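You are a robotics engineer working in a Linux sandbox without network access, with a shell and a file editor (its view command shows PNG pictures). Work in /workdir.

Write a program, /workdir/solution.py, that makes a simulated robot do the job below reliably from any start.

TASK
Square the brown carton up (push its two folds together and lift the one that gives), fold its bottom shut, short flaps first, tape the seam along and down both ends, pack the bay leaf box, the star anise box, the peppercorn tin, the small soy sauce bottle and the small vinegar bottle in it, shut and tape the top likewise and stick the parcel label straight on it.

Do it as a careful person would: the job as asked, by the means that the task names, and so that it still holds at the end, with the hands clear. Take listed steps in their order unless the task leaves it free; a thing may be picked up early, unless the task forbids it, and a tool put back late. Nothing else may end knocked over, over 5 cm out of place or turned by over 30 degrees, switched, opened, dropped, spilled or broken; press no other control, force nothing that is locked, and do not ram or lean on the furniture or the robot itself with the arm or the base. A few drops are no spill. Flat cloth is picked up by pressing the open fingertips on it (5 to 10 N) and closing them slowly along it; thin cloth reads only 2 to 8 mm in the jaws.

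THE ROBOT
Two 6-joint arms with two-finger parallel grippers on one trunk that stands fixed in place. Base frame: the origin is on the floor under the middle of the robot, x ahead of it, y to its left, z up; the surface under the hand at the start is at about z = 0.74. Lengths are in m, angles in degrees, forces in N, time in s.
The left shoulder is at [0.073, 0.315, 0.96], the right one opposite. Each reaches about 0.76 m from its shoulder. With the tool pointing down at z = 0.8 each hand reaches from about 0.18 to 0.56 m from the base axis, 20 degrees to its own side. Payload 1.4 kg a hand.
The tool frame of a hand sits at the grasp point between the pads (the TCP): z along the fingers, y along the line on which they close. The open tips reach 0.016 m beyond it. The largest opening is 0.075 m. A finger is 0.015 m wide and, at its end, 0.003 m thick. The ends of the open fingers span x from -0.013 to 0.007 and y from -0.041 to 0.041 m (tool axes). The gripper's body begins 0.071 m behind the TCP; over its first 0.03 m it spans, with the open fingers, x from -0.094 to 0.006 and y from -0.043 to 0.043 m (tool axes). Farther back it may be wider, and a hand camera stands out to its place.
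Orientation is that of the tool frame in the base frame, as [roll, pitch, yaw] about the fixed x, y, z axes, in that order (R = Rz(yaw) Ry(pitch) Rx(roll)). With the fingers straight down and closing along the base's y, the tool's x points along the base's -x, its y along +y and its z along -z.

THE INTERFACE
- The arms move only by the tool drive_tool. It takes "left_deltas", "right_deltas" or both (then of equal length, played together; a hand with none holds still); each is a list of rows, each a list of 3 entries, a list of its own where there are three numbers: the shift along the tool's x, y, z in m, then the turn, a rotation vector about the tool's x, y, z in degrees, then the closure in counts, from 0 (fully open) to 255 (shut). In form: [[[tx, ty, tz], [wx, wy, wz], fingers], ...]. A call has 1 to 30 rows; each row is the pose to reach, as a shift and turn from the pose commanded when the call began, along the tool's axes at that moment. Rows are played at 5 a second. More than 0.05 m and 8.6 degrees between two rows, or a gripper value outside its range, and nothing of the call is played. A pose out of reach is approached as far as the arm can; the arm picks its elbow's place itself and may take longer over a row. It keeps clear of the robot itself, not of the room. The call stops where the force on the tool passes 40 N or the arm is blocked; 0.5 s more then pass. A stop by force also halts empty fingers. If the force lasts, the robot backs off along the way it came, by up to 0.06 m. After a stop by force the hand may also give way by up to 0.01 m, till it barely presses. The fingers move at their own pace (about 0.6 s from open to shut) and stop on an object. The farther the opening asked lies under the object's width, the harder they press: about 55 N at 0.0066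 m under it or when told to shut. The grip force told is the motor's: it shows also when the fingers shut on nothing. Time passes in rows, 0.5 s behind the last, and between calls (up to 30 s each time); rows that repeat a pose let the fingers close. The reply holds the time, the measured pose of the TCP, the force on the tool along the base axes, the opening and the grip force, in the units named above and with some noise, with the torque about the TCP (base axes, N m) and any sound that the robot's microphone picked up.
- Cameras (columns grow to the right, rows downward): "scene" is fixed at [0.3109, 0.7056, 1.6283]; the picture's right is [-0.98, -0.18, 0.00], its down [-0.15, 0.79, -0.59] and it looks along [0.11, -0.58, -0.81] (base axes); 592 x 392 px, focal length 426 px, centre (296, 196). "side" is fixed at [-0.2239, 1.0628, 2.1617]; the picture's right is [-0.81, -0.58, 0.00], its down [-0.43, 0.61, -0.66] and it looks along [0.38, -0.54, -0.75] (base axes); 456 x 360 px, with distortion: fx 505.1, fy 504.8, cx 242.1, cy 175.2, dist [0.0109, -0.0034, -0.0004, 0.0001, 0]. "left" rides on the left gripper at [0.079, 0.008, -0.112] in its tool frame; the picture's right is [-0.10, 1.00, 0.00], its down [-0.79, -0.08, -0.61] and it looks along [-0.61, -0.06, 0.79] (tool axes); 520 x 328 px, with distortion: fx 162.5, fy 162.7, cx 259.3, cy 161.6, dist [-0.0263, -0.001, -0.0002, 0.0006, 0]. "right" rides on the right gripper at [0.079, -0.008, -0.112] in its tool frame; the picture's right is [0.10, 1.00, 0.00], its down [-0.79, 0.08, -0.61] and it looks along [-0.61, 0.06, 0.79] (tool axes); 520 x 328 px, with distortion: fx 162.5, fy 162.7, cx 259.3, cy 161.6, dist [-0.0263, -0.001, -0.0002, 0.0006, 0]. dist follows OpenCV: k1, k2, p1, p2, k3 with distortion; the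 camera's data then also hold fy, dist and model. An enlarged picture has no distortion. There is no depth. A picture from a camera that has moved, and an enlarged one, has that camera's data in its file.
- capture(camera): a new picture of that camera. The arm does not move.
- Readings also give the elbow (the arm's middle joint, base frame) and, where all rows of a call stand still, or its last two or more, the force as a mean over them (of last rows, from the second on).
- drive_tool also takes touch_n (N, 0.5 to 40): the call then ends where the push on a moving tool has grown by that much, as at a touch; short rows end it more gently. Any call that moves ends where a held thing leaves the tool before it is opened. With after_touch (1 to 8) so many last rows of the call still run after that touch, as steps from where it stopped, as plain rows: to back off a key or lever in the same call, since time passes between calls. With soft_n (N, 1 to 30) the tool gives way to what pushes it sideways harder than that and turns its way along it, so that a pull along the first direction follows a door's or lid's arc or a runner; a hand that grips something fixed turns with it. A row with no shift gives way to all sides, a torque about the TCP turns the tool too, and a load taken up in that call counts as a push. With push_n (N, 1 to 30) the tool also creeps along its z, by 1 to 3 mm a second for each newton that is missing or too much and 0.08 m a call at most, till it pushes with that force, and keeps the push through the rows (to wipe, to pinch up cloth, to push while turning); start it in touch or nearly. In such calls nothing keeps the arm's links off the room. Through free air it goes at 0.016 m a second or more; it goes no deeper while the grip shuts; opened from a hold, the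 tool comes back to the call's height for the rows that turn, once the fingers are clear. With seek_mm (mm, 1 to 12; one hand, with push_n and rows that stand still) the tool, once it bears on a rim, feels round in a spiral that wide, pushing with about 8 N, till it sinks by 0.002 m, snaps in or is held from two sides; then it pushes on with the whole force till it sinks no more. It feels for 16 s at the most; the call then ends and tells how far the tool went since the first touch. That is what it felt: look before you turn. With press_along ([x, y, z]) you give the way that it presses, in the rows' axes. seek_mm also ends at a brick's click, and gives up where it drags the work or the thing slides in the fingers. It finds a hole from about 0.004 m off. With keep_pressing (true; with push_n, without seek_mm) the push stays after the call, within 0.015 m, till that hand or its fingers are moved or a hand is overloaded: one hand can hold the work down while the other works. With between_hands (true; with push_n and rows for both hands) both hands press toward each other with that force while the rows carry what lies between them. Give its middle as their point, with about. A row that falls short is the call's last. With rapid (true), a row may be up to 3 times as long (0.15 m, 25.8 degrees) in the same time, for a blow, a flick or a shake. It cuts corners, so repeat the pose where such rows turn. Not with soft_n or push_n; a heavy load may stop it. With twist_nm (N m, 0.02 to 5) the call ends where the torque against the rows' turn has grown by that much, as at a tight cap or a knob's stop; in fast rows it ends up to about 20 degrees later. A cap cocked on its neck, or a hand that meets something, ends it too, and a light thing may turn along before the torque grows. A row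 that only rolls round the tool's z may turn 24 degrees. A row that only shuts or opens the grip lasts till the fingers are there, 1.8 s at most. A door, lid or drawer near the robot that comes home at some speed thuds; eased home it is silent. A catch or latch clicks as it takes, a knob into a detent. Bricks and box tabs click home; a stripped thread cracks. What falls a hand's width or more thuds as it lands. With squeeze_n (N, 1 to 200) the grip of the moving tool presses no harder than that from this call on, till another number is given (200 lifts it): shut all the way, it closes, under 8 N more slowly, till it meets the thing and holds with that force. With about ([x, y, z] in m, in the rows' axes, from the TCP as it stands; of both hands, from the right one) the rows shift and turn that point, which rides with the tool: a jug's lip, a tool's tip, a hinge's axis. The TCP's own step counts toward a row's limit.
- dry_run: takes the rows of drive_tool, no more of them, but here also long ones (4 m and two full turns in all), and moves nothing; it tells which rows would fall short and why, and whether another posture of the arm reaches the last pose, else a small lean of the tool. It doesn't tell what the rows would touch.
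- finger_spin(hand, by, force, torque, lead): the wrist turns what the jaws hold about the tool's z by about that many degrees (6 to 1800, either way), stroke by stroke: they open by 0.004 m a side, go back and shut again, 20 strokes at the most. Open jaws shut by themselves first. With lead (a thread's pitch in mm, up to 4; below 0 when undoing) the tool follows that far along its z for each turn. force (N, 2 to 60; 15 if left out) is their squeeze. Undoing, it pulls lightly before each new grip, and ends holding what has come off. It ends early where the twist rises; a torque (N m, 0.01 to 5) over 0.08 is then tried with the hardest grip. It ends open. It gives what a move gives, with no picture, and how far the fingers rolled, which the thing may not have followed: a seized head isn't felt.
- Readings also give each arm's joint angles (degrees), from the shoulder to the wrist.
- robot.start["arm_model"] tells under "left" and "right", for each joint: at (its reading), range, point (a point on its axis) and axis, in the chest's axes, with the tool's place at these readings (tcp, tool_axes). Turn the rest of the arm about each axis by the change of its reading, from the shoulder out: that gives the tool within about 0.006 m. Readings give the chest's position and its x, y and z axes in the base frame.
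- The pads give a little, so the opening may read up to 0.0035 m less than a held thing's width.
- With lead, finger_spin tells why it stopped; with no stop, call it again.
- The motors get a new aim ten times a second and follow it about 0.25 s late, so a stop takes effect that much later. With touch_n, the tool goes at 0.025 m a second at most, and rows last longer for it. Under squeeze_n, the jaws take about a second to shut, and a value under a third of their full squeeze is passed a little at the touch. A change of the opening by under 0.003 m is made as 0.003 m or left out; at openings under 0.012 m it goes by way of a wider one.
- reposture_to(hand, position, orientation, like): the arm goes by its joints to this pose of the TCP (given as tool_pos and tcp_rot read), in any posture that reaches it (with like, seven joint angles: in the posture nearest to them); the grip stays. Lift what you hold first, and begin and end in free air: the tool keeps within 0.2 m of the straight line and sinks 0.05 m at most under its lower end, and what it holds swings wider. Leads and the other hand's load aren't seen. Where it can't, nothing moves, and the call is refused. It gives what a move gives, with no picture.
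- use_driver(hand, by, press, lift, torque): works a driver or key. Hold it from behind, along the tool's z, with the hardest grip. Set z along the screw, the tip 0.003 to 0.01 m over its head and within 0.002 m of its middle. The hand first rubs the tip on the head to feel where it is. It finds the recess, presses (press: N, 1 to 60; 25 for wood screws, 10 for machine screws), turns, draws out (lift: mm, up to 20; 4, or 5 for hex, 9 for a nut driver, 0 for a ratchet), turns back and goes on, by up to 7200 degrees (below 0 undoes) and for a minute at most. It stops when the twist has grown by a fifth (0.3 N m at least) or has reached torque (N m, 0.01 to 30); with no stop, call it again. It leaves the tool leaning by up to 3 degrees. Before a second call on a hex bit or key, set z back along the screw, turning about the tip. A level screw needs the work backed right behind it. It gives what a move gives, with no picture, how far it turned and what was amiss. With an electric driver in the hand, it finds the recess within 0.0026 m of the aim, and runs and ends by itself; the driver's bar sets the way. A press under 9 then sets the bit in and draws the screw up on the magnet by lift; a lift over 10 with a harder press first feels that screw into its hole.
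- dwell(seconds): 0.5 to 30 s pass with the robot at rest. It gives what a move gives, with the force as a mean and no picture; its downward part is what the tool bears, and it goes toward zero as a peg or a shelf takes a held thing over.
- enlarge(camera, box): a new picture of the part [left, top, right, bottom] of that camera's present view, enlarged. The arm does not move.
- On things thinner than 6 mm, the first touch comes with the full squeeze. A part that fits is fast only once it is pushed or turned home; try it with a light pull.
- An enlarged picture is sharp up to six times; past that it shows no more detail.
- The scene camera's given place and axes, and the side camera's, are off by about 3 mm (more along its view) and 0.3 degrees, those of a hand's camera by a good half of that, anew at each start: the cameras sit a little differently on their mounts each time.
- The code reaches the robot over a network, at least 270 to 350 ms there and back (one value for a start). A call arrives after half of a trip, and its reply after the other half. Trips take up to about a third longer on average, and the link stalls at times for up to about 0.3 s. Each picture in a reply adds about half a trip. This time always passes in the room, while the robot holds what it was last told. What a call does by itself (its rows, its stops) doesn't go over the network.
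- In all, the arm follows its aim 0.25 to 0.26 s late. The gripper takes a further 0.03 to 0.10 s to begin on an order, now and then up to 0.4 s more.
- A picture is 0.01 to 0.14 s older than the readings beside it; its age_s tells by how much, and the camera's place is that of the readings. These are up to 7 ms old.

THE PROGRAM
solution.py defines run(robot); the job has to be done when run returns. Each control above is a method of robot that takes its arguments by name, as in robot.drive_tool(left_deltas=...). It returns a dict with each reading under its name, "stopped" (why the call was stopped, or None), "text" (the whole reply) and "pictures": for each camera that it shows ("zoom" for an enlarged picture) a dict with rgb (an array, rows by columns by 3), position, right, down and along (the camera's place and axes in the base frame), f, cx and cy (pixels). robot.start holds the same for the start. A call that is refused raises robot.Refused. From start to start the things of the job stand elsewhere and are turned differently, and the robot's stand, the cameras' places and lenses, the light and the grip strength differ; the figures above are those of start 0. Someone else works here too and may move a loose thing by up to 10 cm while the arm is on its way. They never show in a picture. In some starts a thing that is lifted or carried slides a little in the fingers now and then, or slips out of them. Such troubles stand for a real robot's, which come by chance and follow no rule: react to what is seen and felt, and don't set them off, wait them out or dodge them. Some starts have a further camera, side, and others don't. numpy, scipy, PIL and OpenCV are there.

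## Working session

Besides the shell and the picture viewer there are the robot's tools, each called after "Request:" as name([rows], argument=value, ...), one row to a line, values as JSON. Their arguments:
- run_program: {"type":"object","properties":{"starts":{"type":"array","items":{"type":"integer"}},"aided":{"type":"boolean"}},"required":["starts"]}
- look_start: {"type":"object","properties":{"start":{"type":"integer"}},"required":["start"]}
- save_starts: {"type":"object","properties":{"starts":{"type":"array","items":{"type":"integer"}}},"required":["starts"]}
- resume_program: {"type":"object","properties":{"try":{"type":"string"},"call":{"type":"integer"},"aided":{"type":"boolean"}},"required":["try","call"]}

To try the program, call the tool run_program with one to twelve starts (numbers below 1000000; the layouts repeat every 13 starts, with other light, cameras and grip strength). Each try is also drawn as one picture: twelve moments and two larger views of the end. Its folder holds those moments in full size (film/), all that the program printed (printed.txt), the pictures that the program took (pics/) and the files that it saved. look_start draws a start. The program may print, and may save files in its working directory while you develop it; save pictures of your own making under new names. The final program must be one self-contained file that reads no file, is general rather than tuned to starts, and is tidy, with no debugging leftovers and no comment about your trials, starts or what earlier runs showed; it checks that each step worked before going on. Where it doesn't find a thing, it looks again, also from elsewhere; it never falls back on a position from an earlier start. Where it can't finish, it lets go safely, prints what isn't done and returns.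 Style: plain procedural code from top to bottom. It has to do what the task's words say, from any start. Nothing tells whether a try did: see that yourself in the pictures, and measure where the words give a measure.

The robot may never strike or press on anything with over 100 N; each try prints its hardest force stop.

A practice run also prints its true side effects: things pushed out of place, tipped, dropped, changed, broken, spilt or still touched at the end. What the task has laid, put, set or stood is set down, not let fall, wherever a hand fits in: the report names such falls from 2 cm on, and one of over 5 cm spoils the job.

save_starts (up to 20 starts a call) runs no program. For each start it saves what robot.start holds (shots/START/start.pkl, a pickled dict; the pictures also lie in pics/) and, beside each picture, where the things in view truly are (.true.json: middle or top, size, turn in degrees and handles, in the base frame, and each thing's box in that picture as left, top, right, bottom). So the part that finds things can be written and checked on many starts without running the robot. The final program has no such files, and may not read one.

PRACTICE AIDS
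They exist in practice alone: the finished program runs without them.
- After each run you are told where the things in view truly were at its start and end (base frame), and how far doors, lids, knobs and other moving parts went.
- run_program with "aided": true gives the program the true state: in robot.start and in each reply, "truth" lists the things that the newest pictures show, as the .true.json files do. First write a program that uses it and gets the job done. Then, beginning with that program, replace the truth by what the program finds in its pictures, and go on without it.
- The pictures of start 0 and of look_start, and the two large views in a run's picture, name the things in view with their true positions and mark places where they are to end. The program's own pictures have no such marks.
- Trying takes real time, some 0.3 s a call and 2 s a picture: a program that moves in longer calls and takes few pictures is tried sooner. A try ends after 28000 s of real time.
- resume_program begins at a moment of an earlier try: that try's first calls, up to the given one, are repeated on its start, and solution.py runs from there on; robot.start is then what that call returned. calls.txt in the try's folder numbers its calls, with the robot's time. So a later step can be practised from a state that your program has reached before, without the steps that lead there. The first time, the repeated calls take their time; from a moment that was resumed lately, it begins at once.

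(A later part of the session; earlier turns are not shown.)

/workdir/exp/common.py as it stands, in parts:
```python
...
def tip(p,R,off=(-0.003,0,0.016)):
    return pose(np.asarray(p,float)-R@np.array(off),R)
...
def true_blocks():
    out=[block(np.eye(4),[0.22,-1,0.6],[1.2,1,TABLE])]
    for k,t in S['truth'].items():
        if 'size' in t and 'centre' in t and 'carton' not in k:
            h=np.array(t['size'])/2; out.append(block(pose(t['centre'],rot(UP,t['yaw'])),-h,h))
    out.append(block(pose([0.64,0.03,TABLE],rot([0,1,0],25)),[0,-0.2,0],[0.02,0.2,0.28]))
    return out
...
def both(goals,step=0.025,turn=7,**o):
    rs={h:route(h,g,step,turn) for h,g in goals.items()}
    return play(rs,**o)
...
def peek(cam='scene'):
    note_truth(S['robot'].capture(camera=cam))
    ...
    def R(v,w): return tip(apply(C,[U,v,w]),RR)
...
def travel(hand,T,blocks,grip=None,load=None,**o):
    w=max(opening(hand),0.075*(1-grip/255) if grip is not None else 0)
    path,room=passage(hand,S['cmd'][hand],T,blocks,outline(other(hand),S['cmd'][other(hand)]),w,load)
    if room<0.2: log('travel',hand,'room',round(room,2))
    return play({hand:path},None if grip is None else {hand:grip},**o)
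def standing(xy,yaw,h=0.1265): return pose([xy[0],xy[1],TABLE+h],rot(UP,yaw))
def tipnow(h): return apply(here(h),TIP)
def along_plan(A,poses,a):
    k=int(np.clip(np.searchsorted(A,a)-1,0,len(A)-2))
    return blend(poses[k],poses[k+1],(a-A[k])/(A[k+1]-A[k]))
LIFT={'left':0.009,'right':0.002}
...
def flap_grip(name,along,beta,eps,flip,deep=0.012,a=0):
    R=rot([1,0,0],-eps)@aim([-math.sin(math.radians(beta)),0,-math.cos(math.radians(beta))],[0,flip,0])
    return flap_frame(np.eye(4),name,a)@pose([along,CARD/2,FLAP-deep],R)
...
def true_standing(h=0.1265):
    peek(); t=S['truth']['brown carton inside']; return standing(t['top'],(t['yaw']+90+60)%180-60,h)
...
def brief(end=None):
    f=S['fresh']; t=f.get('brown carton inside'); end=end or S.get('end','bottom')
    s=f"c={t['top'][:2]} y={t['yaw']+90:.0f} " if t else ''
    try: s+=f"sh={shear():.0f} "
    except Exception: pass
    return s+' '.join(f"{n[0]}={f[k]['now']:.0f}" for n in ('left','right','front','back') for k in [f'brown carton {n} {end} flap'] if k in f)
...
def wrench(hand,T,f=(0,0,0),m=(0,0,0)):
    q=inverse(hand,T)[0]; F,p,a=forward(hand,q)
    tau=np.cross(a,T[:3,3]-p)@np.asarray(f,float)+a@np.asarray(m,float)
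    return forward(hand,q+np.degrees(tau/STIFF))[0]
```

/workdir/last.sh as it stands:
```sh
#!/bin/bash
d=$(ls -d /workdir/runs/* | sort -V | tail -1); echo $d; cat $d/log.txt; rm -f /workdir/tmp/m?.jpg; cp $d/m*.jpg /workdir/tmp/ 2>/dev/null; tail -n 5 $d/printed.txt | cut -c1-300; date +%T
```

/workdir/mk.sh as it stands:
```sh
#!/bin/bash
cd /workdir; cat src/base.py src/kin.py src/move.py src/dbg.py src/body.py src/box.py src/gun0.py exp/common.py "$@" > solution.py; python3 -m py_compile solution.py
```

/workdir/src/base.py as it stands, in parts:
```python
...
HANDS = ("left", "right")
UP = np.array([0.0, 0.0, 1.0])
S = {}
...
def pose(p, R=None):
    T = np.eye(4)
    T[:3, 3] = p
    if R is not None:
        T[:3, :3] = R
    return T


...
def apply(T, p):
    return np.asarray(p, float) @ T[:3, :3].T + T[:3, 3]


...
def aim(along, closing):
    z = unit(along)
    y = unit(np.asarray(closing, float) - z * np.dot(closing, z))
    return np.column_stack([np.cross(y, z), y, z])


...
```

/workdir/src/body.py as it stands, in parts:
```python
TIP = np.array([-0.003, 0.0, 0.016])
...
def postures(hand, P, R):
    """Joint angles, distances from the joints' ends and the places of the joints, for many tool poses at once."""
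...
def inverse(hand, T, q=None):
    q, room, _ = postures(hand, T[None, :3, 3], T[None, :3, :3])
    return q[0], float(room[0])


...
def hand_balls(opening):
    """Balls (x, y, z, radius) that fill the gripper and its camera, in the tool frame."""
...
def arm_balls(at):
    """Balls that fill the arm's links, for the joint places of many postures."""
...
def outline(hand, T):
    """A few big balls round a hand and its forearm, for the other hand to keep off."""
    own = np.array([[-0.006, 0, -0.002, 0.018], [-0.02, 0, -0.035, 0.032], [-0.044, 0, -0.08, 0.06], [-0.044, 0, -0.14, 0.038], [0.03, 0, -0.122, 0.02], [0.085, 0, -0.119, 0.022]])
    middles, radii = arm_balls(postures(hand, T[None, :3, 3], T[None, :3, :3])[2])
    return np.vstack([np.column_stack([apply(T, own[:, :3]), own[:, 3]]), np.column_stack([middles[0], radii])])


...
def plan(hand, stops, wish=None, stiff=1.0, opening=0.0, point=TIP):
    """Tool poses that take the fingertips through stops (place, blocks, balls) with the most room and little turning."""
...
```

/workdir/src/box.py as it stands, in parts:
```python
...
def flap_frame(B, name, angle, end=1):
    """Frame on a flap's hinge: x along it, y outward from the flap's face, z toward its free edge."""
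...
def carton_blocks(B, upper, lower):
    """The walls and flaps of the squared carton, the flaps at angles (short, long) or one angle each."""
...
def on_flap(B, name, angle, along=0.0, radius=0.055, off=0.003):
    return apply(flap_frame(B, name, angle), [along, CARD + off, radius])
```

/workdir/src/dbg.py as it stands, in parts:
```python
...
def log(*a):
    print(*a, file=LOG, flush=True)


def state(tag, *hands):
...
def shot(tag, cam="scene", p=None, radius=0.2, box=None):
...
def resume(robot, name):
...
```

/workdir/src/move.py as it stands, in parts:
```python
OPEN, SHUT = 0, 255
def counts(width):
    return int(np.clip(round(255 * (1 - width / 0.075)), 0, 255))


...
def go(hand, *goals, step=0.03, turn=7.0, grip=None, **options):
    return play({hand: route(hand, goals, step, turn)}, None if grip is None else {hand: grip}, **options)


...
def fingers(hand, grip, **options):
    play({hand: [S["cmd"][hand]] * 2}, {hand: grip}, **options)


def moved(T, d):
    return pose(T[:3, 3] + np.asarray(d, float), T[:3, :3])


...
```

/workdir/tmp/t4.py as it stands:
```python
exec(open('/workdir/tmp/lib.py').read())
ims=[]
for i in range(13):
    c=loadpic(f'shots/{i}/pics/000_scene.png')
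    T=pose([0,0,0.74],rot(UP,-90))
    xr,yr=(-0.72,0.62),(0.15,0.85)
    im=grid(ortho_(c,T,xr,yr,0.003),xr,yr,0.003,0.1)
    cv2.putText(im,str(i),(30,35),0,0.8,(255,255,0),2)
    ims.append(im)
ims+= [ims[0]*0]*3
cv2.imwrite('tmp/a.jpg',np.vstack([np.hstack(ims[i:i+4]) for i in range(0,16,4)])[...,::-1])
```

Request:
resume_program(try="033_start13", call=45, aided=true)

```text
start 13: the program ran to its end; ended at 269 s after 48 calls; force stops 0; side effects: none; picture: runs/041_start13/film.png
truly, at the start (base frame, m): brown carton middle [0.419, 0.047, 0.742], turned -91.0 degrees; bay leaf box middle [0.67, 0.404, 0.76], turned 139.0 degrees; brown carton inside top [0.375, 0.048, 0.818], turned -91.0 degrees; star anise box middle [0.585, 0.306, 0.764], turned 139.0 degrees; peppercorn tin middle [0.497, 0.33, 0.772], turned 139.0 degrees; small soy sauce bottle middle [0.633, 0.49, 0.784], turned 139.0 degrees; small vinegar bottle middle [0.564, 0.411, 0.784], turned 139.0 degrees; parcel label middle [0.461, -0.459, 0.815], turned -94.0 degrees; brown carton back bottom flap middle [0.327, -0.1, 0.751], turned to 0.0 degrees (shut 90.0, open 0.0); brown carton front bottom flap middle [0.331, 0.049, 0.742], turned to 0.0 degrees (shut 90.0, open 0.0); brown carton left bottom flap middle [0.335, 0.084, 0.748], turned to 0.0 degrees (shut 90.0, open 0.0); brown carton back wall middle [0.416, -0.103, 0.751], turned to 178.0 degrees (shut 90.0, open 0.0); brown carton left wall middle [0.42, 0.082, 0.748], turned to 2.0 degrees (shut 90.0, open 0.0); brown carton back top flap middle [0.504, -0.105, 0.751], turned to 0.0 degrees (shut 90.0, open 0.0); brown carton front top flap middle [0.508, 0.045, 0.742], turned to 0.0 degrees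 (shut 90.0, open 0.0); brown carton left top flap middle [0.505, 0.08, 0.748], turned to 0.0 degrees (shut 90.0, open 0.0)
truly, at the end (base frame, m): brown carton middle [0.362, -0.093, 0.866], turned -66.0 degrees; bay leaf box middle [0.67, 0.404, 0.76], turned 139.0 degrees; brown carton inside top [0.432, -0.062, 0.911], turned -66.0 degrees; star anise box middle [0.585, 0.306, 0.764], turned 139.0 degrees; peppercorn tin middle [0.497, 0.33, 0.772], turned 139.0 degrees; small soy sauce bottle middle [0.633, 0.49, 0.784], turned 139.0 degrees; small vinegar bottle middle [0.564, 0.411, 0.784], turned 139.0 degrees; parcel label middle [0.461, -0.459, 0.815], turned -94.0 degrees; brown carton front bottom flap middle [0.361, -0.093, 0.955], turned to -1.4 degrees (shut 90.0, open 0.0); brown carton left bottom flap middle [0.389, 0.035, 0.951], turned to 5.6 degrees (shut 90.0, open 0.0); brown carton back bottom flap middle [0.505, -0.034, 0.955], turned to -1.9 degrees (shut 90.0, open 0.0); brown carton right bottom flap middle [0.469, -0.142, 0.941], turned to 43.0 degrees (shut 90.0, open 0.0); brown carton left wall middle [0.388, 0.039, 0.866], turned to 88.3 degrees (shut 90.0, open 0.0); brown carton back wall middle [0.504, -0.034, 0.866], turned to 91.7 degrees (shut 90.0, open 0.0); brown carton right wall middle [0.479, -0.166, 0.866], turned to 88.3 degrees (shut 90.0, open 0.0); brown carton front top flap middle [0.362, -0.093, 0.778], turned to 0.4 degrees (shut 90.0, open 0.0)
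truly, parts that move: brown carton back bottom flap turns from 90 (shut) to 0 (open) degrees: 0 at the start, -4.9 to 0.2 on the way, -1.9 at the end; brown carton front bottom flap turns from 90 (shut) to 0 (open) degrees: 0 at the start, -3.3 to 1.2 on the way, -1.4 at the end; brown carton left bottom flap turns from 90 (shut) to 0 (open) degrees: 0 at the start, 0 to 17.6 on the way, 5.6 at the end; brown carton back wall turns from 90 (shut) to 0 (open) degrees: 178 at the start, 83.2 to 178 on the way, 91.7 at the end; brown carton left wall turns from 90 (shut) to 0 (open) degrees: 2 at the start, 2 to 90.9 on the way, 88.3 at the end; brown carton back top flap turns from 90 (shut) to 0 (open) degrees: 0 at the start, 0 to 0 on the way, 0 at the end; brown carton front top flap turns from 90 (shut) to 0 (open) degrees: 0 at the start, 0 to 1.4 on the way, 0.4 at the end; brown carton left top flap turns from 90 (shut) to 0 (open) degrees: 0 at the start, 0 to 1.2 on the way, 1.2 at the end
```

```bash
cd /workdir && ./last.sh
```

```text
/workdir/runs/041_start13
resumed at 198.3 state of 198.0
c=[0.421, 0.021] y=2 sh=87 l=-0 r=0 f=1 b=0
travel right room -0.59
at
   truth c=[0.344, 0.018, 0.866] yaw=-88.0 tilt=90 z=[0.816, 0.917] rbf=0 rw=87 bbf=0 Fbf=1 bw=93 rtf=0 lbf=-0 btf=0
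[shut] t=211.2 right tip=[ 0.4356 -0.0909  0.957 ] lag=[ 0. -1. -0.] F=[0.7, -0.1, 0.3] w=0.0028 
[a12.5] t=212.8 right tip=[ 0.444  -0.0869  0.9556] lag=[7. 3. 8.] F=[-1.0, -3.4, 0.0] w=0.0028 
[ 0.  0. -1.] [ 37.  24.  81.  53. 114.  21.]
c=[0.42, 0.004] y=8 sh=91 l=-0 r=13 f=1 b=0
[a25.0] t=214.9 right tip=[ 0.45   -0.0793  0.9526] lag=[7. 3. 8.] F=[-4.1, -6.9, 1.2] w=0.0028 
[ 1. -0. -2.] [ 42.  29.  76.  55. 124.  14.]
c=[0.425, -0.001] y=12 sh=94 l=-0 r=25 f=1 b=0
[a37.5] t=216.9 right tip=[ 0.454  -0.0679  0.9502] lag=[ 6.  6. 10.] F=[-2.7, -5.6, 0.9] w=0.0028 
[ 2. -0. -1.] [ 46.  32.  77.  53. 134.   7.]
c=[0.43, -0.002] y=16 sh=97 l=-0 r=35 f=-2 b=0
[a50.0] t=219.0 right tip=[ 0.4567 -0.0614  0.944 ] lag=[ 6.  5. 11.] F=[1.0, 0.2, 3.3] w=0.0032 
[ 3. -0. -1.] [ 50.  33.  83.  43. 144.  -2.]
c=[0.427, -0.003] y=23 sh=96 l=-0 r=48 f=-3 b=0
c=[0.386, 0.03] y=19 sh=94 l=-0 r=23 f=-2 b=0
left left score 0.88 [ 12.  -6. 110.  57.  59. -46.] [ 31.  11. 112.  36.  78. -29.] [ 0.17 -0.56 -0.81] [ 0.19 -0.36 -0.91]
right right score 0.8 [ 13.  16.  92.  53.  45. -75.] [ 33.  32.  84.  52.  69. -60.] [ 0.07  0.74 -0.67] [-0.04  0.4  -0.91]
l0 o=[0 0 0] e=[-1 4 -1] r0 o=[0 0 0] e=[ 0 1 -3] c=[0.389, 0.035] y=22 sh=91 l=-0 r=19 f=-1 b=0
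l10 o=[ 1 -3 1] e=[ -0 -11 4] r10 o=[-0 -1 1] e=[ 5 -12 1] c=[0.394, 0.024] y=22 sh=88 l=4 r=26 f=-1 b=0
l20 o=[ 1 6 -2] e=[ 1 -1 3] r20 o=[-2 9 1] e=[ 6 -3 2] c=[0.393, 0.023] y=21 sh=87 l=4 r=27 f=-1 b=0
l30 o=[ 0 7 -3] e=[-1 2 -3] r30 o=[-5 11 -0] e=[7 2 0] c=[0.392, 0.023] y=21 sh=86 l=6 r=33 f=-1 b=0
l42 o=[ 1 5 -2] e=[ -4 3 -13] r42 o=[-7 9 -0] e=[ 6 4 -1] c=[0.392, 0.023] y=21 sh=85 l=10 r=42 f=-1 b=-1
l54 o=[2 3 5] e=[ -2 2 -19] r54 o=[-10 6 0] e=[ 3 6 -4] c=[0.393, 0.023] y=22 sh=85 l=14 r=51 f=-1 b=-3
l66 o=[ 3 1 14] e=[ -3 -1 -21] r66 o=[-10 1 2] e=[-1 6 -9] c=[0.397, 0.018] y=23 sh=85 l=18 r=63 f=-1 b=-5
l78 o=[ 4 2 20] e=[ 0 -7 1] r78 o=[-10 -4 7] e=[ -2 -14 -3] c=[0.42, -0.028] y=23 sh=87 l=5 r=43 f=-1 b=-2
l92 o=[ 4 7 20] e=[-1 -3 7] r92 o=[-9 7 9] e=[-1 -7 -1] c=[0.422, -0.034] y=23 sh=87 l=7 r=43 f=-1 b=-2
l106 o=[ 5 10 16] e=[-0 1 7] r106 o=[-9 12 9] e=[-0 -5 0] c=[0.422, -0.034] y=23 sh=87 l=12 r=43 f=-1 b=-2
l120 o=[ 5 9 13] e=[2 4 6] r120 o=[-8 17 9] e=[ 0 -1 1] c=[0.423, -0.036] y=23 sh=88 l=15 r=43 f=-1 b=-2
l134 o=[ 4 7 10] e=[ 7 14 1] r134 o=[-8 18 8] e=[-1 -0 1] c=[0.423, -0.036] y=23 sh=88 l=18 r=43 f=-1 b=-2
l138 o=[ 1 -5 9] e=[ -1 -13 1] r138 o=[-8 18 8] e=[-1 2 2] c=[0.432, -0.062] y=24 sh=88 l=6 r=43 f=-1 b=-2
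short
   truth c=[0.362, -0.093, 0.866] yaw=-66.0 tilt=90 z=[0.816, 0.917] Fbf=-1 lbf=6 bbf=-2 rbf=43 lw=88 bw=92 rw=88 Ftf=0
15:10:13
```

```bash
cd /workdir
cat > exp/f7.py <<'E'

def servo(goals,off,look=True,gain=0.7,tag=''):
    """goals: hand -> (T, force, moment, free direction or None)"""
    both({h:[moved(wrench(h,T,f,m),off[h])] for h,(T,f,m,free) in goals.items()},step=0.008)
    s=tag
    for h,(T,f,m,free) in goals.items():
        e=tipnow(h)-apply(T,TIP); s+=f" {h[0]} o={np.round(off[h]*1000)} e={np.round(e*1000)}"
        if free is not None: e=e-free*(e@free)
        off[h]=np.clip(off[h]-gain*e,-0.03,0.03)
    if look: peek(); s+=' '+brief()
    log(' '.join(s.replace('. ',' ').replace('.]',']').split()))
def tip_plan(h,B,name,A,upper,lower,balls,rad=0.058,along=0,opening=0.0):
    room=true_blocks(); out=flap_frame(B,name,0)[:3,1]
    stops=[(on_flap(B,name,max(a,0),along,rad,0.003+(0.035 if a<0 else 0))+LIFT[h]*UP,room+carton_blocks(B,{**upper,name:max(a,0)},lower),balls) for a in A]
    P,sc=plan(h,stops,lambda i,R:3*np.maximum(R[:,:,2]@out+0.35,0)**2,2.0,opening)
    log(h,name,'score',round(sc,2),inverse(h,P[0])[0].round(),inverse(h,P[-1])[0].round())
    return P
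def brace_plan(h,B,name,upper,lower,balls,rad=-0.012):
    room=true_blocks()+carton_blocks(B,upper,lower); F=flap_frame(B,name,0); out=F[:3,1]
    stops=[(on_flap(B,name,0,0,rad,o)+LIFT[h]*UP,room,balls) for o in (0.04,0.003)]
    P,sc=plan(h,stops,lambda i,R:3*np.maximum(R[:,:,2]@out+0.5,0)**2,3.0)
    log(h,'brace',name,'score',round(sc,2),inverse(h,P[1])[0].round(),P[1][:3,2].round(2))
    return P
def push_at(h,B,name,a,R,f,rad=0.058,along=0):
    return tip(on_flap(B,name,a,along,rad)+LIFT[h]*UP,R),-f*flap_frame(B,name,a)[:3,1],(0,0,0),None
def run(robot):
    resume(robot,'041_start13'); lower=(0,0); Z=(0,0,0)
    B=standing((0.41,0.0),27); c=B[:3,3]+[0,0,0.05]
    G=lambda a: flap_grip('right',0.0,30,0,-1,0.02,a)
    off={h:np.zeros(3) for h in HANDS}
    for a in (42,34,28,28): servo({'right':(B@G(a),-2*UP,Z,UP)},off,tag=f'r{a}')
    Bt=true_standing(); up=dict(left=0,right=28,far=0,near=0); ey=B[:3,1]
    A=[-12,0,20,45,70,90,110,125,140]
    P=tip_plan('left',Bt,'left',A,up,lower,outline('right',B@G(28)))
    travel('left',P[0],true_blocks()+carton_blocks(Bt,up,lower),grip=SHUT)
    for a in (0,10,20,32,45,60,75,90,105,120,134,138):
        f=np.interp(a,[0,10,40,75,100,140],[0,3.5,5,5,4.5,3.5]); job=push_at('left',Bt,'left',a,along_plan(A,P,a)[:3,:3],f)
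        servo({'left':job,'right':(B@G(28),-2*UP-ey*(job[1]@ey),Z,UP)},off,tag=f'l{a}')
        if a in (45,138): shot(f'l{a}','scene',c,0.22)
    robot.dwell(seconds=3)
    both({'left':P[:2:-1]+[moved(P[3],[0,0,0.03])],'right':[moved(B@G(25),off['right'])]},step=0.015)
    fingers('right',counts(0.04)); go('right',S['cmd']['right']@pose([0,0,-0.05]),step=0.015); shot('free','scene',c,0.22); log(brief())
    B=true_standing(); up=dict(left=88,right=25,far=0,near=0); bl=true_blocks()+carton_blocks(B,up,lower)
    A=[20,25,45,70,90,110,125,140]
    P=tip_plan('right',B,'right',A,up,lower,None); Q=brace_plan('left',B,'left',up,lower,outline('right',P[4]))
    travel('left',Q[0],bl); travel('right',moved(P[0],0.04*flap_frame(B,'right',25)[:3,1]),bl,grip=SHUT)
    off={h:np.zeros(3) for h in HANDS}; ey=B[:3,1]
    for a in (22,32,45,60,75,90,105,120,134,138):
        f=np.interp(a,[22,35,50,75,100,140],[0,3,5,5,4.5,3.5]); job=push_at('right',B,'right',a,along_plan(A,P,a)[:3,:3],f)
        servo({'right':job,'left':(Q[1],-ey*max(job[1]@ey,0),Z,None)},off,tag=f'r{a}')
        if a in (45,138): shot(f'r{a}','scene',c,0.22)
    robot.dwell(seconds=3)
    both({'right':P[:2:-1]+[moved(P[3],[0,0,0.03])],'left':[Q[0]]},step=0.015); shot('short','scene',c,0.22); log(brief())
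E
./mk.sh exp/f7.py; sed -n 46,66p runs/041_start13/calls.txt | tr '\n' ';'
```

```text
46 198.8 s capture;47 205.2 s drive_tool;48 207.1 s drive_tool;49 207.3 s enlarge;50 211.2 s drive_tool;51 212.8 s drive_tool;52 213.1 s enlarge;53 214.9 s drive_tool;54 215.2 s enlarge;55 216.9 s drive_tool;56 217.2 s enlarge;57 219.0 s drive_tool;58 219.3 s enlarge;59 220.9 s drive_tool;60 222.1 s drive_tool;61 222.5 s enlarge;62 222.9 s capture;63 231.5 s drive_tool;64 235.5 s drive_tool;65 237.3 s drive_tool;66 237.6 s capture;
```

Request:
resume_program(try="041_start13", call=58, aided=true)

```text
start 13: the program ran to its end; ended at 307 s after 69 calls; force stops 0; side effects: none; picture: runs/042_start13/film.png
truly, at the start (base frame, m): brown carton middle [0.419, 0.047, 0.742], turned -91.0 degrees; bay leaf box middle [0.67, 0.404, 0.76], turned 139.0 degrees; brown carton inside top [0.375, 0.048, 0.818], turned -91.0 degrees; star anise box middle [0.585, 0.306, 0.764], turned 139.0 degrees; peppercorn tin middle [0.497, 0.33, 0.772], turned 139.0 degrees; small soy sauce bottle middle [0.633, 0.49, 0.784], turned 139.0 degrees; small vinegar bottle middle [0.564, 0.411, 0.784], turned 139.0 degrees; parcel label middle [0.461, -0.459, 0.815], turned -94.0 degrees; brown carton back bottom flap middle [0.327, -0.1, 0.751], turned to 0.0 degrees (shut 90.0, open 0.0); brown carton front bottom flap middle [0.331, 0.049, 0.742], turned to 0.0 degrees (shut 90.0, open 0.0); brown carton left bottom flap middle [0.335, 0.084, 0.748], turned to 0.0 degrees (shut 90.0, open 0.0); brown carton back wall middle [0.416, -0.103, 0.751], turned to 178.0 degrees (shut 90.0, open 0.0); brown carton left wall middle [0.42, 0.082, 0.748], turned to 2.0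 degrees (shut 90.0, open 0.0); brown carton back top flap middle [0.504, -0.105, 0.751], turned to 0.0 degrees (shut 90.0, open 0.0); brown carton front top flap middle [0.508, 0.045, 0.742], turned to 0.0 degrees (shut 90.0, open 0.0); brown carton left top flap middle [0.505, 0.08, 0.748], turned to 0.0 degrees (shut 90.0, open 0.0)
truly, at the end (base frame, m): brown carton middle [0.351, -0.093, 0.866], turned -99.0 degrees; bay leaf box middle [0.67, 0.404, 0.76], turned 139.0 degrees; brown carton inside top [0.427, -0.106, 0.911], turned -99.0 degrees; star anise box middle [0.585, 0.306, 0.764], turned 139.0 degrees; peppercorn tin middle [0.497, 0.33, 0.772], turned 139.0 degrees; small soy sauce bottle middle [0.633, 0.49, 0.784], turned 139.0 degrees; small vinegar bottle middle [0.564, 0.411, 0.784], turned 139.0 degrees; parcel label middle [0.461, -0.459, 0.815], turned -94.0 degrees; brown carton back bottom flap middle [0.503, -0.119, 0.955], turned to -0.7 degrees (shut 90.0, open 0.0); brown carton left bottom flap middle [0.445, 0.005, 0.951], turned to -0.9 degrees (shut 90.0, open 0.0); brown carton front bottom flap middle [0.344, -0.092, 0.955], turned to -11.5 degrees (shut 90.0, open 0.0); brown carton right bottom flap middle [0.414, -0.185, 0.935], turned to 55.8 degrees (shut 90.0, open 0.0); brown carton back wall middle [0.503, -0.119, 0.866], turned to 90.4 degrees (shut 90.0, open 0.0); brown carton left wall middle [0.445, 0.004, 0.866], turned to 89.6 degrees (shut 90.0, open 0.0); brown carton right wall middle [0.409, -0.217, 0.866], turned to 89.6 degrees (shut 90.0, open 0.0); brown carton left top flap middle [0.445, 0.004, 0.782], turned to -0.1 degrees (shut 90.0, open 0.0)
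truly, parts that move: brown carton back bottom flap turns from 90 (shut) to 0 (open) degrees: 0 at the start, -8.6 to 1.6 on the way, -0.7 at the end; brown carton front bottom flap turns from 90 (shut) to 0 (open) degrees: 0 at the start, -24.9 to 1.2 on the way, -11.5 at the end; brown carton left bottom flap turns from 90 (shut) to 0 (open) degrees: 0 at the start, -0.9 to 17.2 on the way, -0.9 at the end; brown carton back wall turns from 90 (shut) to 0 (open) degrees: 178 at the start, 53.3 to 178 on the way, 90.4 at the end; brown carton left wall turns from 90 (shut) to 0 (open) degrees: 2 at the start, 2 to 126.7 on the way, 89.6 at the end; brown carton back top flap turns from 90 (shut) to 0 (open) degrees: 0 at the start, 0 to 1.1 on the way, 0.9 at the end; brown carton front top flap turns from 90 (shut) to 0 (open) degrees: 0 at the start, -1.3 to 2.2 on the way, 0.2 at the end; brown carton left top flap turns from 90 (shut) to 0 (open) degrees: 0 at the start, -0.1 to 1.1 on the way, -0.1 at the end
```

```bash
cd /workdir && ./last.sh
```

```text
/workdir/runs/042_start13
resumed at 219.3 state of 219.0
r42 r o=[0 0 0] e=[ 3 4 -0] c=[0.426, -0.003] y=24 sh=96 l=-0 r=43 f=-2 b=0
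r34 r o=[-2 -3 0] e=[ 1 3 -1] c=[0.422, -0.005] y=24 sh=96 l=-0 r=35 f=-2 b=0
r28 r o=[-3 -5 0] e=[0 2 0] c=[0.419, -0.006] y=25 sh=96 l=-0 r=29 f=-2 b=0
r28 r o=[-3 -6 0] e=[-0 1 0] c=[0.417, -0.006] y=26 sh=95 l=-0 r=29 f=-2 b=0
left left score 0.62 [ 15. -11. 120.  37.  53. -39.] [ 28.  16. 110.  28.  64. -31.]
l0 l o=[0 0 0] e=[-4 1 -1] r o=[-3 -7 0] e=[-0 0 0] c=[0.413, -0.007] y=28 sh=94 l=-0 r=28 f=-2 b=0
l10 l o=[ 3 -1 1] e=[-1 -0 -1] r o=[-3 -7 0] e=[-1 3 -0] c=[0.414, -0.008] y=27 sh=94 l=10 r=29 f=-2 b=0
l20 l o=[ 4 -1 2] e=[-3 3 -4] r o=[ -2 -10 0] e=[-1 1 -0] c=[0.425, -0.012] y=23 sh=98 l=12 r=29 f=-2 b=0
l32 l o=[ 6 -3 5] e=[-6 3 -8] r o=[ -1 -10 0] e=[ 0 -3 -1] c=[0.45, -0.022] y=12 sh=108 l=11 r=30 f=-8 b=-1
l45 l o=[10 -5 10] e=[-3 4 -6] r o=[-1 -8 0] e=[ 0 -3 -1] c=[0.466, -0.031] y=4 sh=116 l=9 r=30 f=-13 b=-2
l60 l o=[12 -8 15] e=[-2 7 0] r o=[-1 -6 0] e=[-1 -8 -1] c=[0.469, -0.038] y=2 sh=118 l=11 r=29 f=-13 b=-3
l75 l o=[ 13 -13 15] e=[1 2 8] r o=[-1 -1 0] e=[ 1 -9 -1] sh=119 l=17 r=30 f=-14 b=-7
l90 l o=[ 12 -14 9] e=[13 -2 19] r o=[-1 6 0] e=[ 0 -13 -2] c=[0.479, -0.05] y=-2 sh=123 l=17 r=31 f=-17 b=-8
l105 l o=[ 4 -13 -4] e=[23 -9 30] r o=[-2 15 0] e=[ 1 -14 -3] c=[0.485, -0.056] y=-4 sh=126 l=17 r=32 f=-20 b=-9
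l120 l o=[-13 -7 -25] e=[ 26 -14 38] r o=[-2 25 0] e=[ -0 -14 -3] c=[0.486, -0.058] y=-4 sh=127 l=14 r=34 f=-25 b=-7
l134 l o=[-30 3 -30] e=[ 28 -20 48] r o=[-2 30 0] e=[ -1 -13 -4] c=[0.486, -0.057] y=-4 sh=127 l=13 r=35 f=-25 b=-6
l138 l o=[-30 17 -30] e=[ 28 -17 49] r o=[-2 30 0] e=[ -1 -12 -2] c=[0.485, -0.056] y=-4 sh=127 l=14 r=34 f=-25 b=-7
c=[0.452, -0.011] y=3 sh=115 l=13 r=29 f=-24 b=-4
right right score 0.87 [ 20.  16.  88.  50.  63. -63.] [ 25.  36.  78.  55.  69. -62.]
left brace left score 1.0 [14. 22. 98. 35. 63. 25.] [ 0.25 -0.53 -0.81]
r22 r o=[0 0 0] e=[ 1 -3 5] l o=[0 0 0] e=[ 2 2 13] c=[0.451, -0.025] y=-28 sh=96 l=-1 r=25 f=-11 b=-2
r32 r o=[-1 2 -3] e=[-2 3 3] l o=[-1 -2 -9] e=[ 4 -7 14] c=[0.447, -0.035] y=-30 sh=104 l=-1 r=35 f=-11 b=-2
r45 r o=[ 0 1 -5] e=[-1 2 2] l o=[ -4 3 -19] e=[ 4 -10 13] c=[0.446, -0.039] y=-31 sh=106 l=-1 r=44 f=-13 b=-2
r60 r o=[ 1 -1 -7] e=[1 1 5] l o=[ -7 10 -28] e=[ -4 -1 -14] c=[0.445, -0.03] y=-31 sh=104 l=-1 r=53 f=-15 b=-2
r75 r o=[ 0 -1 -11] e=[ 7 -1 9] l o=[ -4 11 -19] e=[ -7 8 -16] c=[0.449, -0.02] y=-31 sh=100 l=-1 r=64 f=-16 b=-2
r90 r o=[ -5 -1 -17] e=[14 -3 14] l o=[ 1 5 -7] e=[ -1 13 -11] c=[0.455, -0.013] y=-31 sh=96 l=-1 r=73 f=-16 b=-8
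r105 r o=[-14 1 -27] e=[22 -3 15] l o=[ 1 -3 0] e=[ 2 16 -9] c=[0.462, -0.009] y=-29 sh=92 l=-1 r=90 f=-12 b=-8
r120 r o=[-30 3 -30] e=[30 1 29] l o=[ 0 -15 7] e=[ 2 9 -5] c=[0.469, -0.015] y=-27 sh=92 l=-1 r=91 f=-12 b=2
r134 r o=[-30 3 -30] e=[ -4 -2 -22] l o=[ -1 -21 10] e=[ -6 -12 1] c=[0.407, -0.102] y=-15 sh=92 l=-1 r=94 b=-1
r138 r o=[-27 4 -15] e=[-31 -16 -23] l o=[ 3 -13 10] e=[ 0 -13 9] c=[0.404, -0.104] y=-15 sh=92 l=-1 r=84 b=-1
c=[0.427, -0.106] y=-9 sh=90 l=-1 r=56 f=-12 b=-1
15:14:51
```

```bash
cd /workdir
cat exp/t4.py | head -40; cat runs/029_start0/log.txt | cut -c1-200 | head -30
```

```text
def run(robot):
    begin(robot); dbg_begin(robot)
    square_up(120)
    C=flat_frame(); th=shear(); c=apply(C,[0,0,0.0785])
    B=lying(C)@pose([-0.15*math.cos(math.radians(th)),-0.15*(1-math.sin(math.radians(th))),0])
    G=lambda e: roof_grip(e,50,-1,-0.04)
    pre=B@pose([0,0,-0.055])@G(32)
    both({'left':[moved(S['cmd']['left'],[0,0.04,0.1]),pose([0.3,0.4,0.98],leaning(0,10))],'right':[moved(S['cmd']['right'],[-0.03,-0.05,0.04]),moved(pre,[0,-0.16,0.0]),pre]},grips={'right':counts(0.055)})
    one('before','scene',c)
    go('right',B@G(32),step=0.008); one('at','scene',c)
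    fingers('right',SHUT,squeeze_n=20); tips('shut','right'); one('shut','scene',c)
    path=stand_path(B[:2,3],S['truth']['brown carton']['yaw']+90,(0.42,0.02),0,24)
    es=np.interp(range(25),[0,8,24],[32,10,0])
    for k in range(0,24,6):
        play({'right':[path[i]@G(es[i]) for i in range(k+1,k+7)]}); tips(f'k{k}','right'); one(f'k{k}','scene',c+[0,0,0.05])
    go('right',moved(S['cmd']['right'],-0.014*UP),step=0.004); one('down','scene',c+[0,0,0.05])
    fingers('right',counts(0.03)); go('right',moved(S['cmd']['right'],0.05*UP)); one('free','scene',c+[0,0,0.05])
end 0 F half diff [-1.6 -1.8  0.8  2.1 -1.4  3.7] [-5.1 -3.1  1.2  2.  -0.4  3.7] mean [ 1.9  0.6 -0.3  0.1 -0.3 -1.1]
end 15 F half diff [ -2.2  -6.6   0.3  -0.5 -27.7   2.3] [-3.4 -3.2 -0.  -0.  -0.3  0. ] mean [  0.   -4.3  15.8   6.1 -20.2  36.9]
   truth c=[0.419, 0.048, 0.742] yaw=-92.0 tilt=0 z=[0.74, 0.743] lw=2 bw=178 lbf=0 btf=0 bbf=0 rbf=-0 ltf=0 Fbf=0
outer 0 F half diff [-3.2  1.2  1.  -0.2  1.3  3. ] [-4.4  0.4  1.2 -0.4  2.4  3.5] mean [-0.2 -0.1 -0.3 -1.1 -1.6 -1.8]
outer 15 F half diff [ -4.9   1.5   0.9 -30.6  -1.4   4.6] [-3.4 -0.3  0.1 -0.3 -0.1  0.1] mean [ -3.2  -4.1  18.8 -19.6  15.2  46.8]
   truth c=[0.42, 0.048, 0.742] yaw=-91.0 tilt=0 z=[0.74, 0.743] lw=2 bw=178 lbf=0 bbf=0 rbf=-0 ltf=0 btf=0 Fbf=0
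camera side 0 F half diff [-4.9 -3.3  1.   2.8 -2.   3.7] [-4.9 -3.4  0.8  2.9 -0.6  4.3] mean [-0.3  0.1 -0.8 -1.1 -0.6 -0.6]
camera side 15 F half diff [ -3.7  -7.    0.2   0.1 -28.3   2.3] [-1.3 -1.5 -0.3  0.1 -0.2  0.2] mean [ -0.7  -4.4  14.9  -2.6 -22.2  43.6]
   truth c=[0.419, 0.049, 0.742] yaw=-91.0 tilt=0 z=[0.74, 0.743] lw=2 bw=178 lbf=0 btf=0 ltf=0 bbf=0 rbf=-0 Fbf=0
hyp side 0 F half diff [-2.1 -3.2  0.6  0.8 -0.7  2.7] [-1.1 -3.   1.2  1.5 -0.4  3.5] mean [ 0.4  0.2 -0.6 -1.5  0.  -0.8]
hyp side 15 F half diff [  1.7  -4.5  -0.5  -3.  -26.3   1.8] [-0.8 -2.2  0.6 -0.9  0.2 -0.5] mean [-4.3 -3.4 28.1 36.7 -5.9 47.1]
   truth c=[0.42, 0.049, 0.742] yaw=-91.0 tilt=0 z=[0.74, 0.743] bw=178 lw=2 lbf=0 bbf=0 rbf=-0 ltf=0 btf=0 Fbf=0
open end 0 F half diff [-5.6 -1.8  0.6  0.2  2.8  4.6] [-6.1 -3.1  1.6  0.4  3.5  2.7] mean [ 0.1  0.1 -0.8 -0.7 -1.1 -1.3]
open end 15 F half diff [ -7.5  -0.8  -0.2 -30.2  -2.1   4.2] [-3.8 -2.5  0.2 -0.6  0.1 -0.1] mean [ -2.7  -0.4  15.4 -21.4   4.8  37. ]
   truth c=[0.42, 0.049, 0.742] yaw=-91.0 tilt=0 z=[0.74, 0.743] lw=2 bw=178 lbf=0 bbf=0 rbf=-0 ltf=0 Fbf=0 btf=0
```

```bash
cd /workdir && python3 - <<'E'
s=open('exp/f7.py').read()
open('exp/common.py','a').write(s.split('def run(robot)')[0])
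E
cat > exp/f8.py <<'E'

def run(robot):
    resume(robot,'042_start13'); lower=(0,0); Z=(0,0,0)
    B=standing((0.41,0.0),27); c=B[:3,3]+[0,0,0.05]
    G=lambda a: flap_grip('right',0.0,30,0,-1,0.02,a)
    off={'left':np.zeros(3),'right':np.array([-0.003,-0.007,0])}
    Bt=true_standing(); up=dict(left=0,right=28,far=0,near=0); ey=B[:3,1]; log(brief())
    R=Bt[:3,:3]@aim([0.15,-0.2,-1],[0,1,0]); w=0.05
    def at(a,o=0.001): return moved(tip(on_flap(Bt,'left',a,0,0.058,o)+LIFT['left']*UP,R),-R[:,1]*w/2)
    log([inverse('left',at(a))[0].round() for a in (0,90,138)])
    travel('left',moved(at(0,0.02),0.045*UP),true_blocks()+carton_blocks(Bt,up,lower),grip=counts(w))
    go('left',at(0,0.02),step=0.01); shot('at','scene',c,0.22)
    for a in (0,10,20,32,45,60,75,90):
        f=np.interp(a,[0,10,40,75,100,140],[0,3.5,5,5,4.5,3.5]); job=(at(a),-f*flap_frame(Bt,'left',a)[:3,1],Z,None)
        servo({'left':job,'right':(B@G(28),-2*UP-ey*(job[1]@ey),Z,UP)},off,tag=f'l{a}')
        if a in (20,45,90): shot(f'l{a}','scene',c,0.22)
E
./mk.sh exp/f8.py; sed -n 58,70p runs/042_start13/calls.txt | tr '\n' ';'
```

```text
58 219.3 s enlarge;59 220.8 s drive_tool;60 221.1 s capture;61 222.5 s drive_tool;62 222.8 s capture;63 224.1 s drive_tool;64 224.4 s capture;65 225.5 s drive_tool;66 225.8 s capture;67 226.3 s capture;68 231.6 s drive_tool;69 233.4 s drive_tool;70 233.7 s capture;
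```

Request:
resume_program(try="042_start13", call=66, aided=true)

```text
start 13: the program ran to its end; ended at 249 s after 23 calls; force stops 0; side effects: padala carton right bottom is still touched; picture: runs/043_start13/film.png
truly, at the start (base frame, m): brown carton middle [0.419, 0.047, 0.742], turned -91.0 degrees; bay leaf box middle [0.67, 0.404, 0.76], turned 139.0 degrees; brown carton inside top [0.375, 0.048, 0.818], turned -91.0 degrees; star anise box middle [0.585, 0.306, 0.764], turned 139.0 degrees; peppercorn tin middle [0.497, 0.33, 0.772], turned 139.0 degrees; small soy sauce bottle middle [0.633, 0.49, 0.784], turned 139.0 degrees; small vinegar bottle middle [0.564, 0.411, 0.784], turned 139.0 degrees; parcel label middle [0.461, -0.459, 0.815], turned -94.0 degrees; brown carton back bottom flap middle [0.327, -0.1, 0.751], turned to 0.0 degrees (shut 90.0, open 0.0); brown carton front bottom flap middle [0.331, 0.049, 0.742], turned to 0.0 degrees (shut 90.0, open 0.0); brown carton left bottom flap middle [0.335, 0.084, 0.748], turned to 0.0 degrees (shut 90.0, open 0.0); brown carton back wall middle [0.416, -0.103, 0.751], turned to 178.0 degrees (shut 90.0, open 0.0); brown carton left wall middle [0.42, 0.082, 0.748], turned to 2.0 degrees (shut 90.0, open 0.0); brown carton back top flap middle [0.504, -0.105, 0.751], turned to 0.0 degrees (shut 90.0, open 0.0); brown carton front top flap middle [0.508, 0.045, 0.742], turned to 0.0 degrees (shut 90.0, open 0.0); brown carton left top flap middle [0.505, 0.08, 0.748], turned to 0.0 degrees (shut 90.0, open 0.0)
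truly, at the end (base frame, m): brown carton middle [0.347, -0.049, 0.867], turned -62.0 degrees; bay leaf box middle [0.67, 0.404, 0.76], turned 139.0 degrees; brown carton inside top [0.415, -0.014, 0.911], turned -62.0 degrees; star anise box middle [0.585, 0.306, 0.764], turned 139.0 degrees; peppercorn tin middle [0.497, 0.33, 0.772], turned 139.0 degrees; small soy sauce bottle middle [0.633, 0.49, 0.784], turned 139.0 degrees; small vinegar bottle middle [0.564, 0.411, 0.784], turned 139.0 degrees; parcel label middle [0.461, -0.459, 0.815], turned -94.0 degrees; brown carton right bottom flap middle [0.457, -0.095, 0.947], turned to 28.1 degrees (shut 90.0, open 0.0); brown carton left bottom flap middle [0.362, 0.085, 0.951], turned to 4.1 degrees (shut 90.0, open 0.0); brown carton right wall middle [0.466, -0.11, 0.867], turned to 91.9 degrees (shut 90.0, open 0.0); brown carton back bottom flap middle [0.48, 0.027, 0.956], turned to 0.2 degrees (shut 90.0, open 0.0); brown carton front bottom flap middle [0.346, -0.05, 0.956], turned to -1.5 degrees (shut 90.0, open 0.0); brown carton left wall middle [0.361, 0.088, 0.866], turned to 91.9 degrees (shut 90.0, open 0.0); brown carton back wall middle [0.48, 0.027, 0.867], turned to 88.1 degrees (shut 90.0, open 0.0); brown carton right top flap middle [0.466, -0.11, 0.782], turned to 0.0 degrees (shut 90.0, open 0.0)
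truly, parts that move: brown carton back bottom flap turns from 90 (shut) to 0 (open) degrees: 0 at the start, 0 to 0.2 on the way, 0.2 at the end; brown carton front bottom flap turns from 90 (shut) to 0 (open) degrees: 0 at the start, -3.3 to 0 on the way, -1.5 at the end; brown carton left bottom flap turns from 90 (shut) to 0 (open) degrees: 0 at the start, 0 to 15.3 on the way, 4.1 at the end; brown carton back wall turns from 90 (shut) to 0 (open) degrees: 178 at the start, 83.9 to 178 on the way, 88.1 at the end; brown carton left wall turns from 90 (shut) to 0 (open) degrees: 2 at the start, 2 to 93.6 on the way, 91.9 at the end; brown carton back top flap turns from 90 (shut) to 0 (open) degrees: 0 at the start, 0 to 0 on the way, 0 at the end; brown carton front top flap turns from 90 (shut) to 0 (open) degrees: 0 at the start, 0 to 2.2 on the way, 2.2 at the end; brown carton left top flap turns from 90 (shut) to 0 (open) degrees: 0 at the start, 0 to 1.2 on the way, 1.2 at the end
```

```bash
cd /workdir && ./last.sh
```

```text
/workdir/runs/043_start13
resumed at 225.8 state of 225.5
c=[0.417, -0.006] y=26 sh=95 l=-0 r=29 f=-2 b=0
[array([31., 17., 80., 69., 91., 56.]), array([35., 29., 75., 62., 92., 60.]), array([34., 27., 88., 50., 92., 59.])]
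l0 l o=[0 0 0] e=[-0 2 0] r o=[-3 -7 0] e=[-0 0 0] c=[0.413, -0.007] y=28 sh=93 l=-0 r=28 f=-2 b=0
l10 l o=[ 0 -1 -0] e=[ 1 -4 1] r o=[-3 -7 0] e=[-2 4 -0] c=[0.411, -0.007] y=28 sh=93 l=10 r=29 f=-2 b=0
l20 l o=[-1 2 -1] e=[ 1 -0 2] r o=[ -1 -10 0] e=[-2 3 -0] c=[0.412, -0.008] y=28 sh=93 l=14 r=29 f=-2 b=0
!! stopped None ['left hand out of reach, approached as far as the arm can: row 2 (row 2: the arm would meet the other arm; short by 0.007 m and 0.0 degrees)']
l32 l o=[-2 2 -2] e=[-3 8 3] r o=[ 0 -12 0] e=[-1 1 -0] c=[0.413, -0.009] y=28 sh=93 l=15 r=28 f=-2 b=0
!! stopped None ['left hand out of reach, approached as far as the arm can: row 1 (row 1: the arm would meet the other arm; short by 0.006 m and 0.0 degrees)']
l45 l o=[ 0 -4 -4] e=[-8 18 10] r o=[ 1 -12 0] e=[-1 0 -0] c=[0.413, -0.009] y=28 sh=93 l=15 r=28 f=-2 b=0
!! stopped stopped in row 2 (left hand): the arm was blocked (arm near the other arm); the commanded pose is now the measured one []
l60 l o=[ 5 -16 -11] e=[-15 32 19] r o=[ 2 -13 0] e=[ 2 -6 1] sh=92 l=5 r=28 f=-2 b=0
!! stopped None ['left hand out of reach, approached as far as the arm can: row 1 (row 1: the arm would meet the other arm; short by 0.008 m and 0.0 degrees)']
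l75 l o=[ 16 -30 -24] e=[-18 38 33] r o=[ 1 -8 0] e=[ 1 -6 -0] c=[0.414, -0.014] y=27 sh=92 l=5 r=28 f=-2 b=0
!! stopped stopped in row 2 (left hand): the arm was blocked (arm near the other arm); the commanded pose is now the measured one []
l90 l o=[ 29 -30 -30] e=[-21 43 47] r o=[-0 -4 0] e=[ 3 -6 1] c=[0.415, -0.014] y=28 sh=92 l=4 r=28 f=-2 b=0
15:17:48
```

```bash
cd /workdir && cat > tmp/q.py <<'E'
exec(open('/workdir/tmp/lay.py').read().split("if __name__")[0])
hist,fx=pickle.load(open('runs/043_start13/state.pkl','rb'))
def allballs(h,T,w):
    own=hand_balls(w); m,r=arm_balls(postures(h,T[None,:3,3],T[None,:3,:3])[2])
    return np.vstack([np.column_stack([apply(T,own[:,:3]),own[:,3]]),np.column_stack([m[0],r])]),len(own)
for t in sorted(hist)[-9:]:
    s=hist[t]; S['arm']=s['arm']
    a,n=allballs('left',s['cmd']['left'],0.05); b,_=allballs('right',s['cmd']['right'],0.003)
    d=np.linalg.norm(a[:,None,:3]-b[None,:,:3],axis=2)-a[:,None,3]-b[None,:,3]
    i,j=np.unravel_index(d.argmin(),d.shape); print(t,round(d.min(),3),i-n,j-n,a[i],b[j])
E
python3 tmp/q.py
```

```text
233.9 0.036 1 1 [0.4208 0.0989 1.184  0.036 ] [0.4146 0.0052 1.1315 0.036 ]
235.8 0.021 1 1 [0.4281 0.0803 1.1841 0.036 ] [0.4147 0.0044 1.1316 0.036 ]
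237.8 -0.001 -21 0 [0.3831 0.0399 1.0955 0.016 ] [ 0.396  -0.0002  1.1251  0.036 ]
239.5 -0.004 -41 -10 [0.4177 0.0306 1.0527 0.0095] [0.4252 0.0117 1.0444 0.016 ]
241.7 -0.014 -41 -10 [0.4216 0.0206 1.0435 0.0095] [0.4262 0.0104 1.0445 0.016 ]
243.1 -0.028 0 1 [0.4327 0.0387 1.156  0.036 ] [0.4137 0.0059 1.1345 0.036 ]
245.2 -0.043 0 1 [0.4412 0.0177 1.1326 0.036 ] [0.4161 0.0033 1.1338 0.036 ]
246.7 -0.051 4 1 [0.428  0.0189 1.1321 0.033 ] [0.4165 0.0056 1.1327 0.036 ]
248.2 -0.055 3 1 [0.4133 0.0242 1.143  0.04  ] [0.4176 0.0071 1.1316 0.036 ]
```

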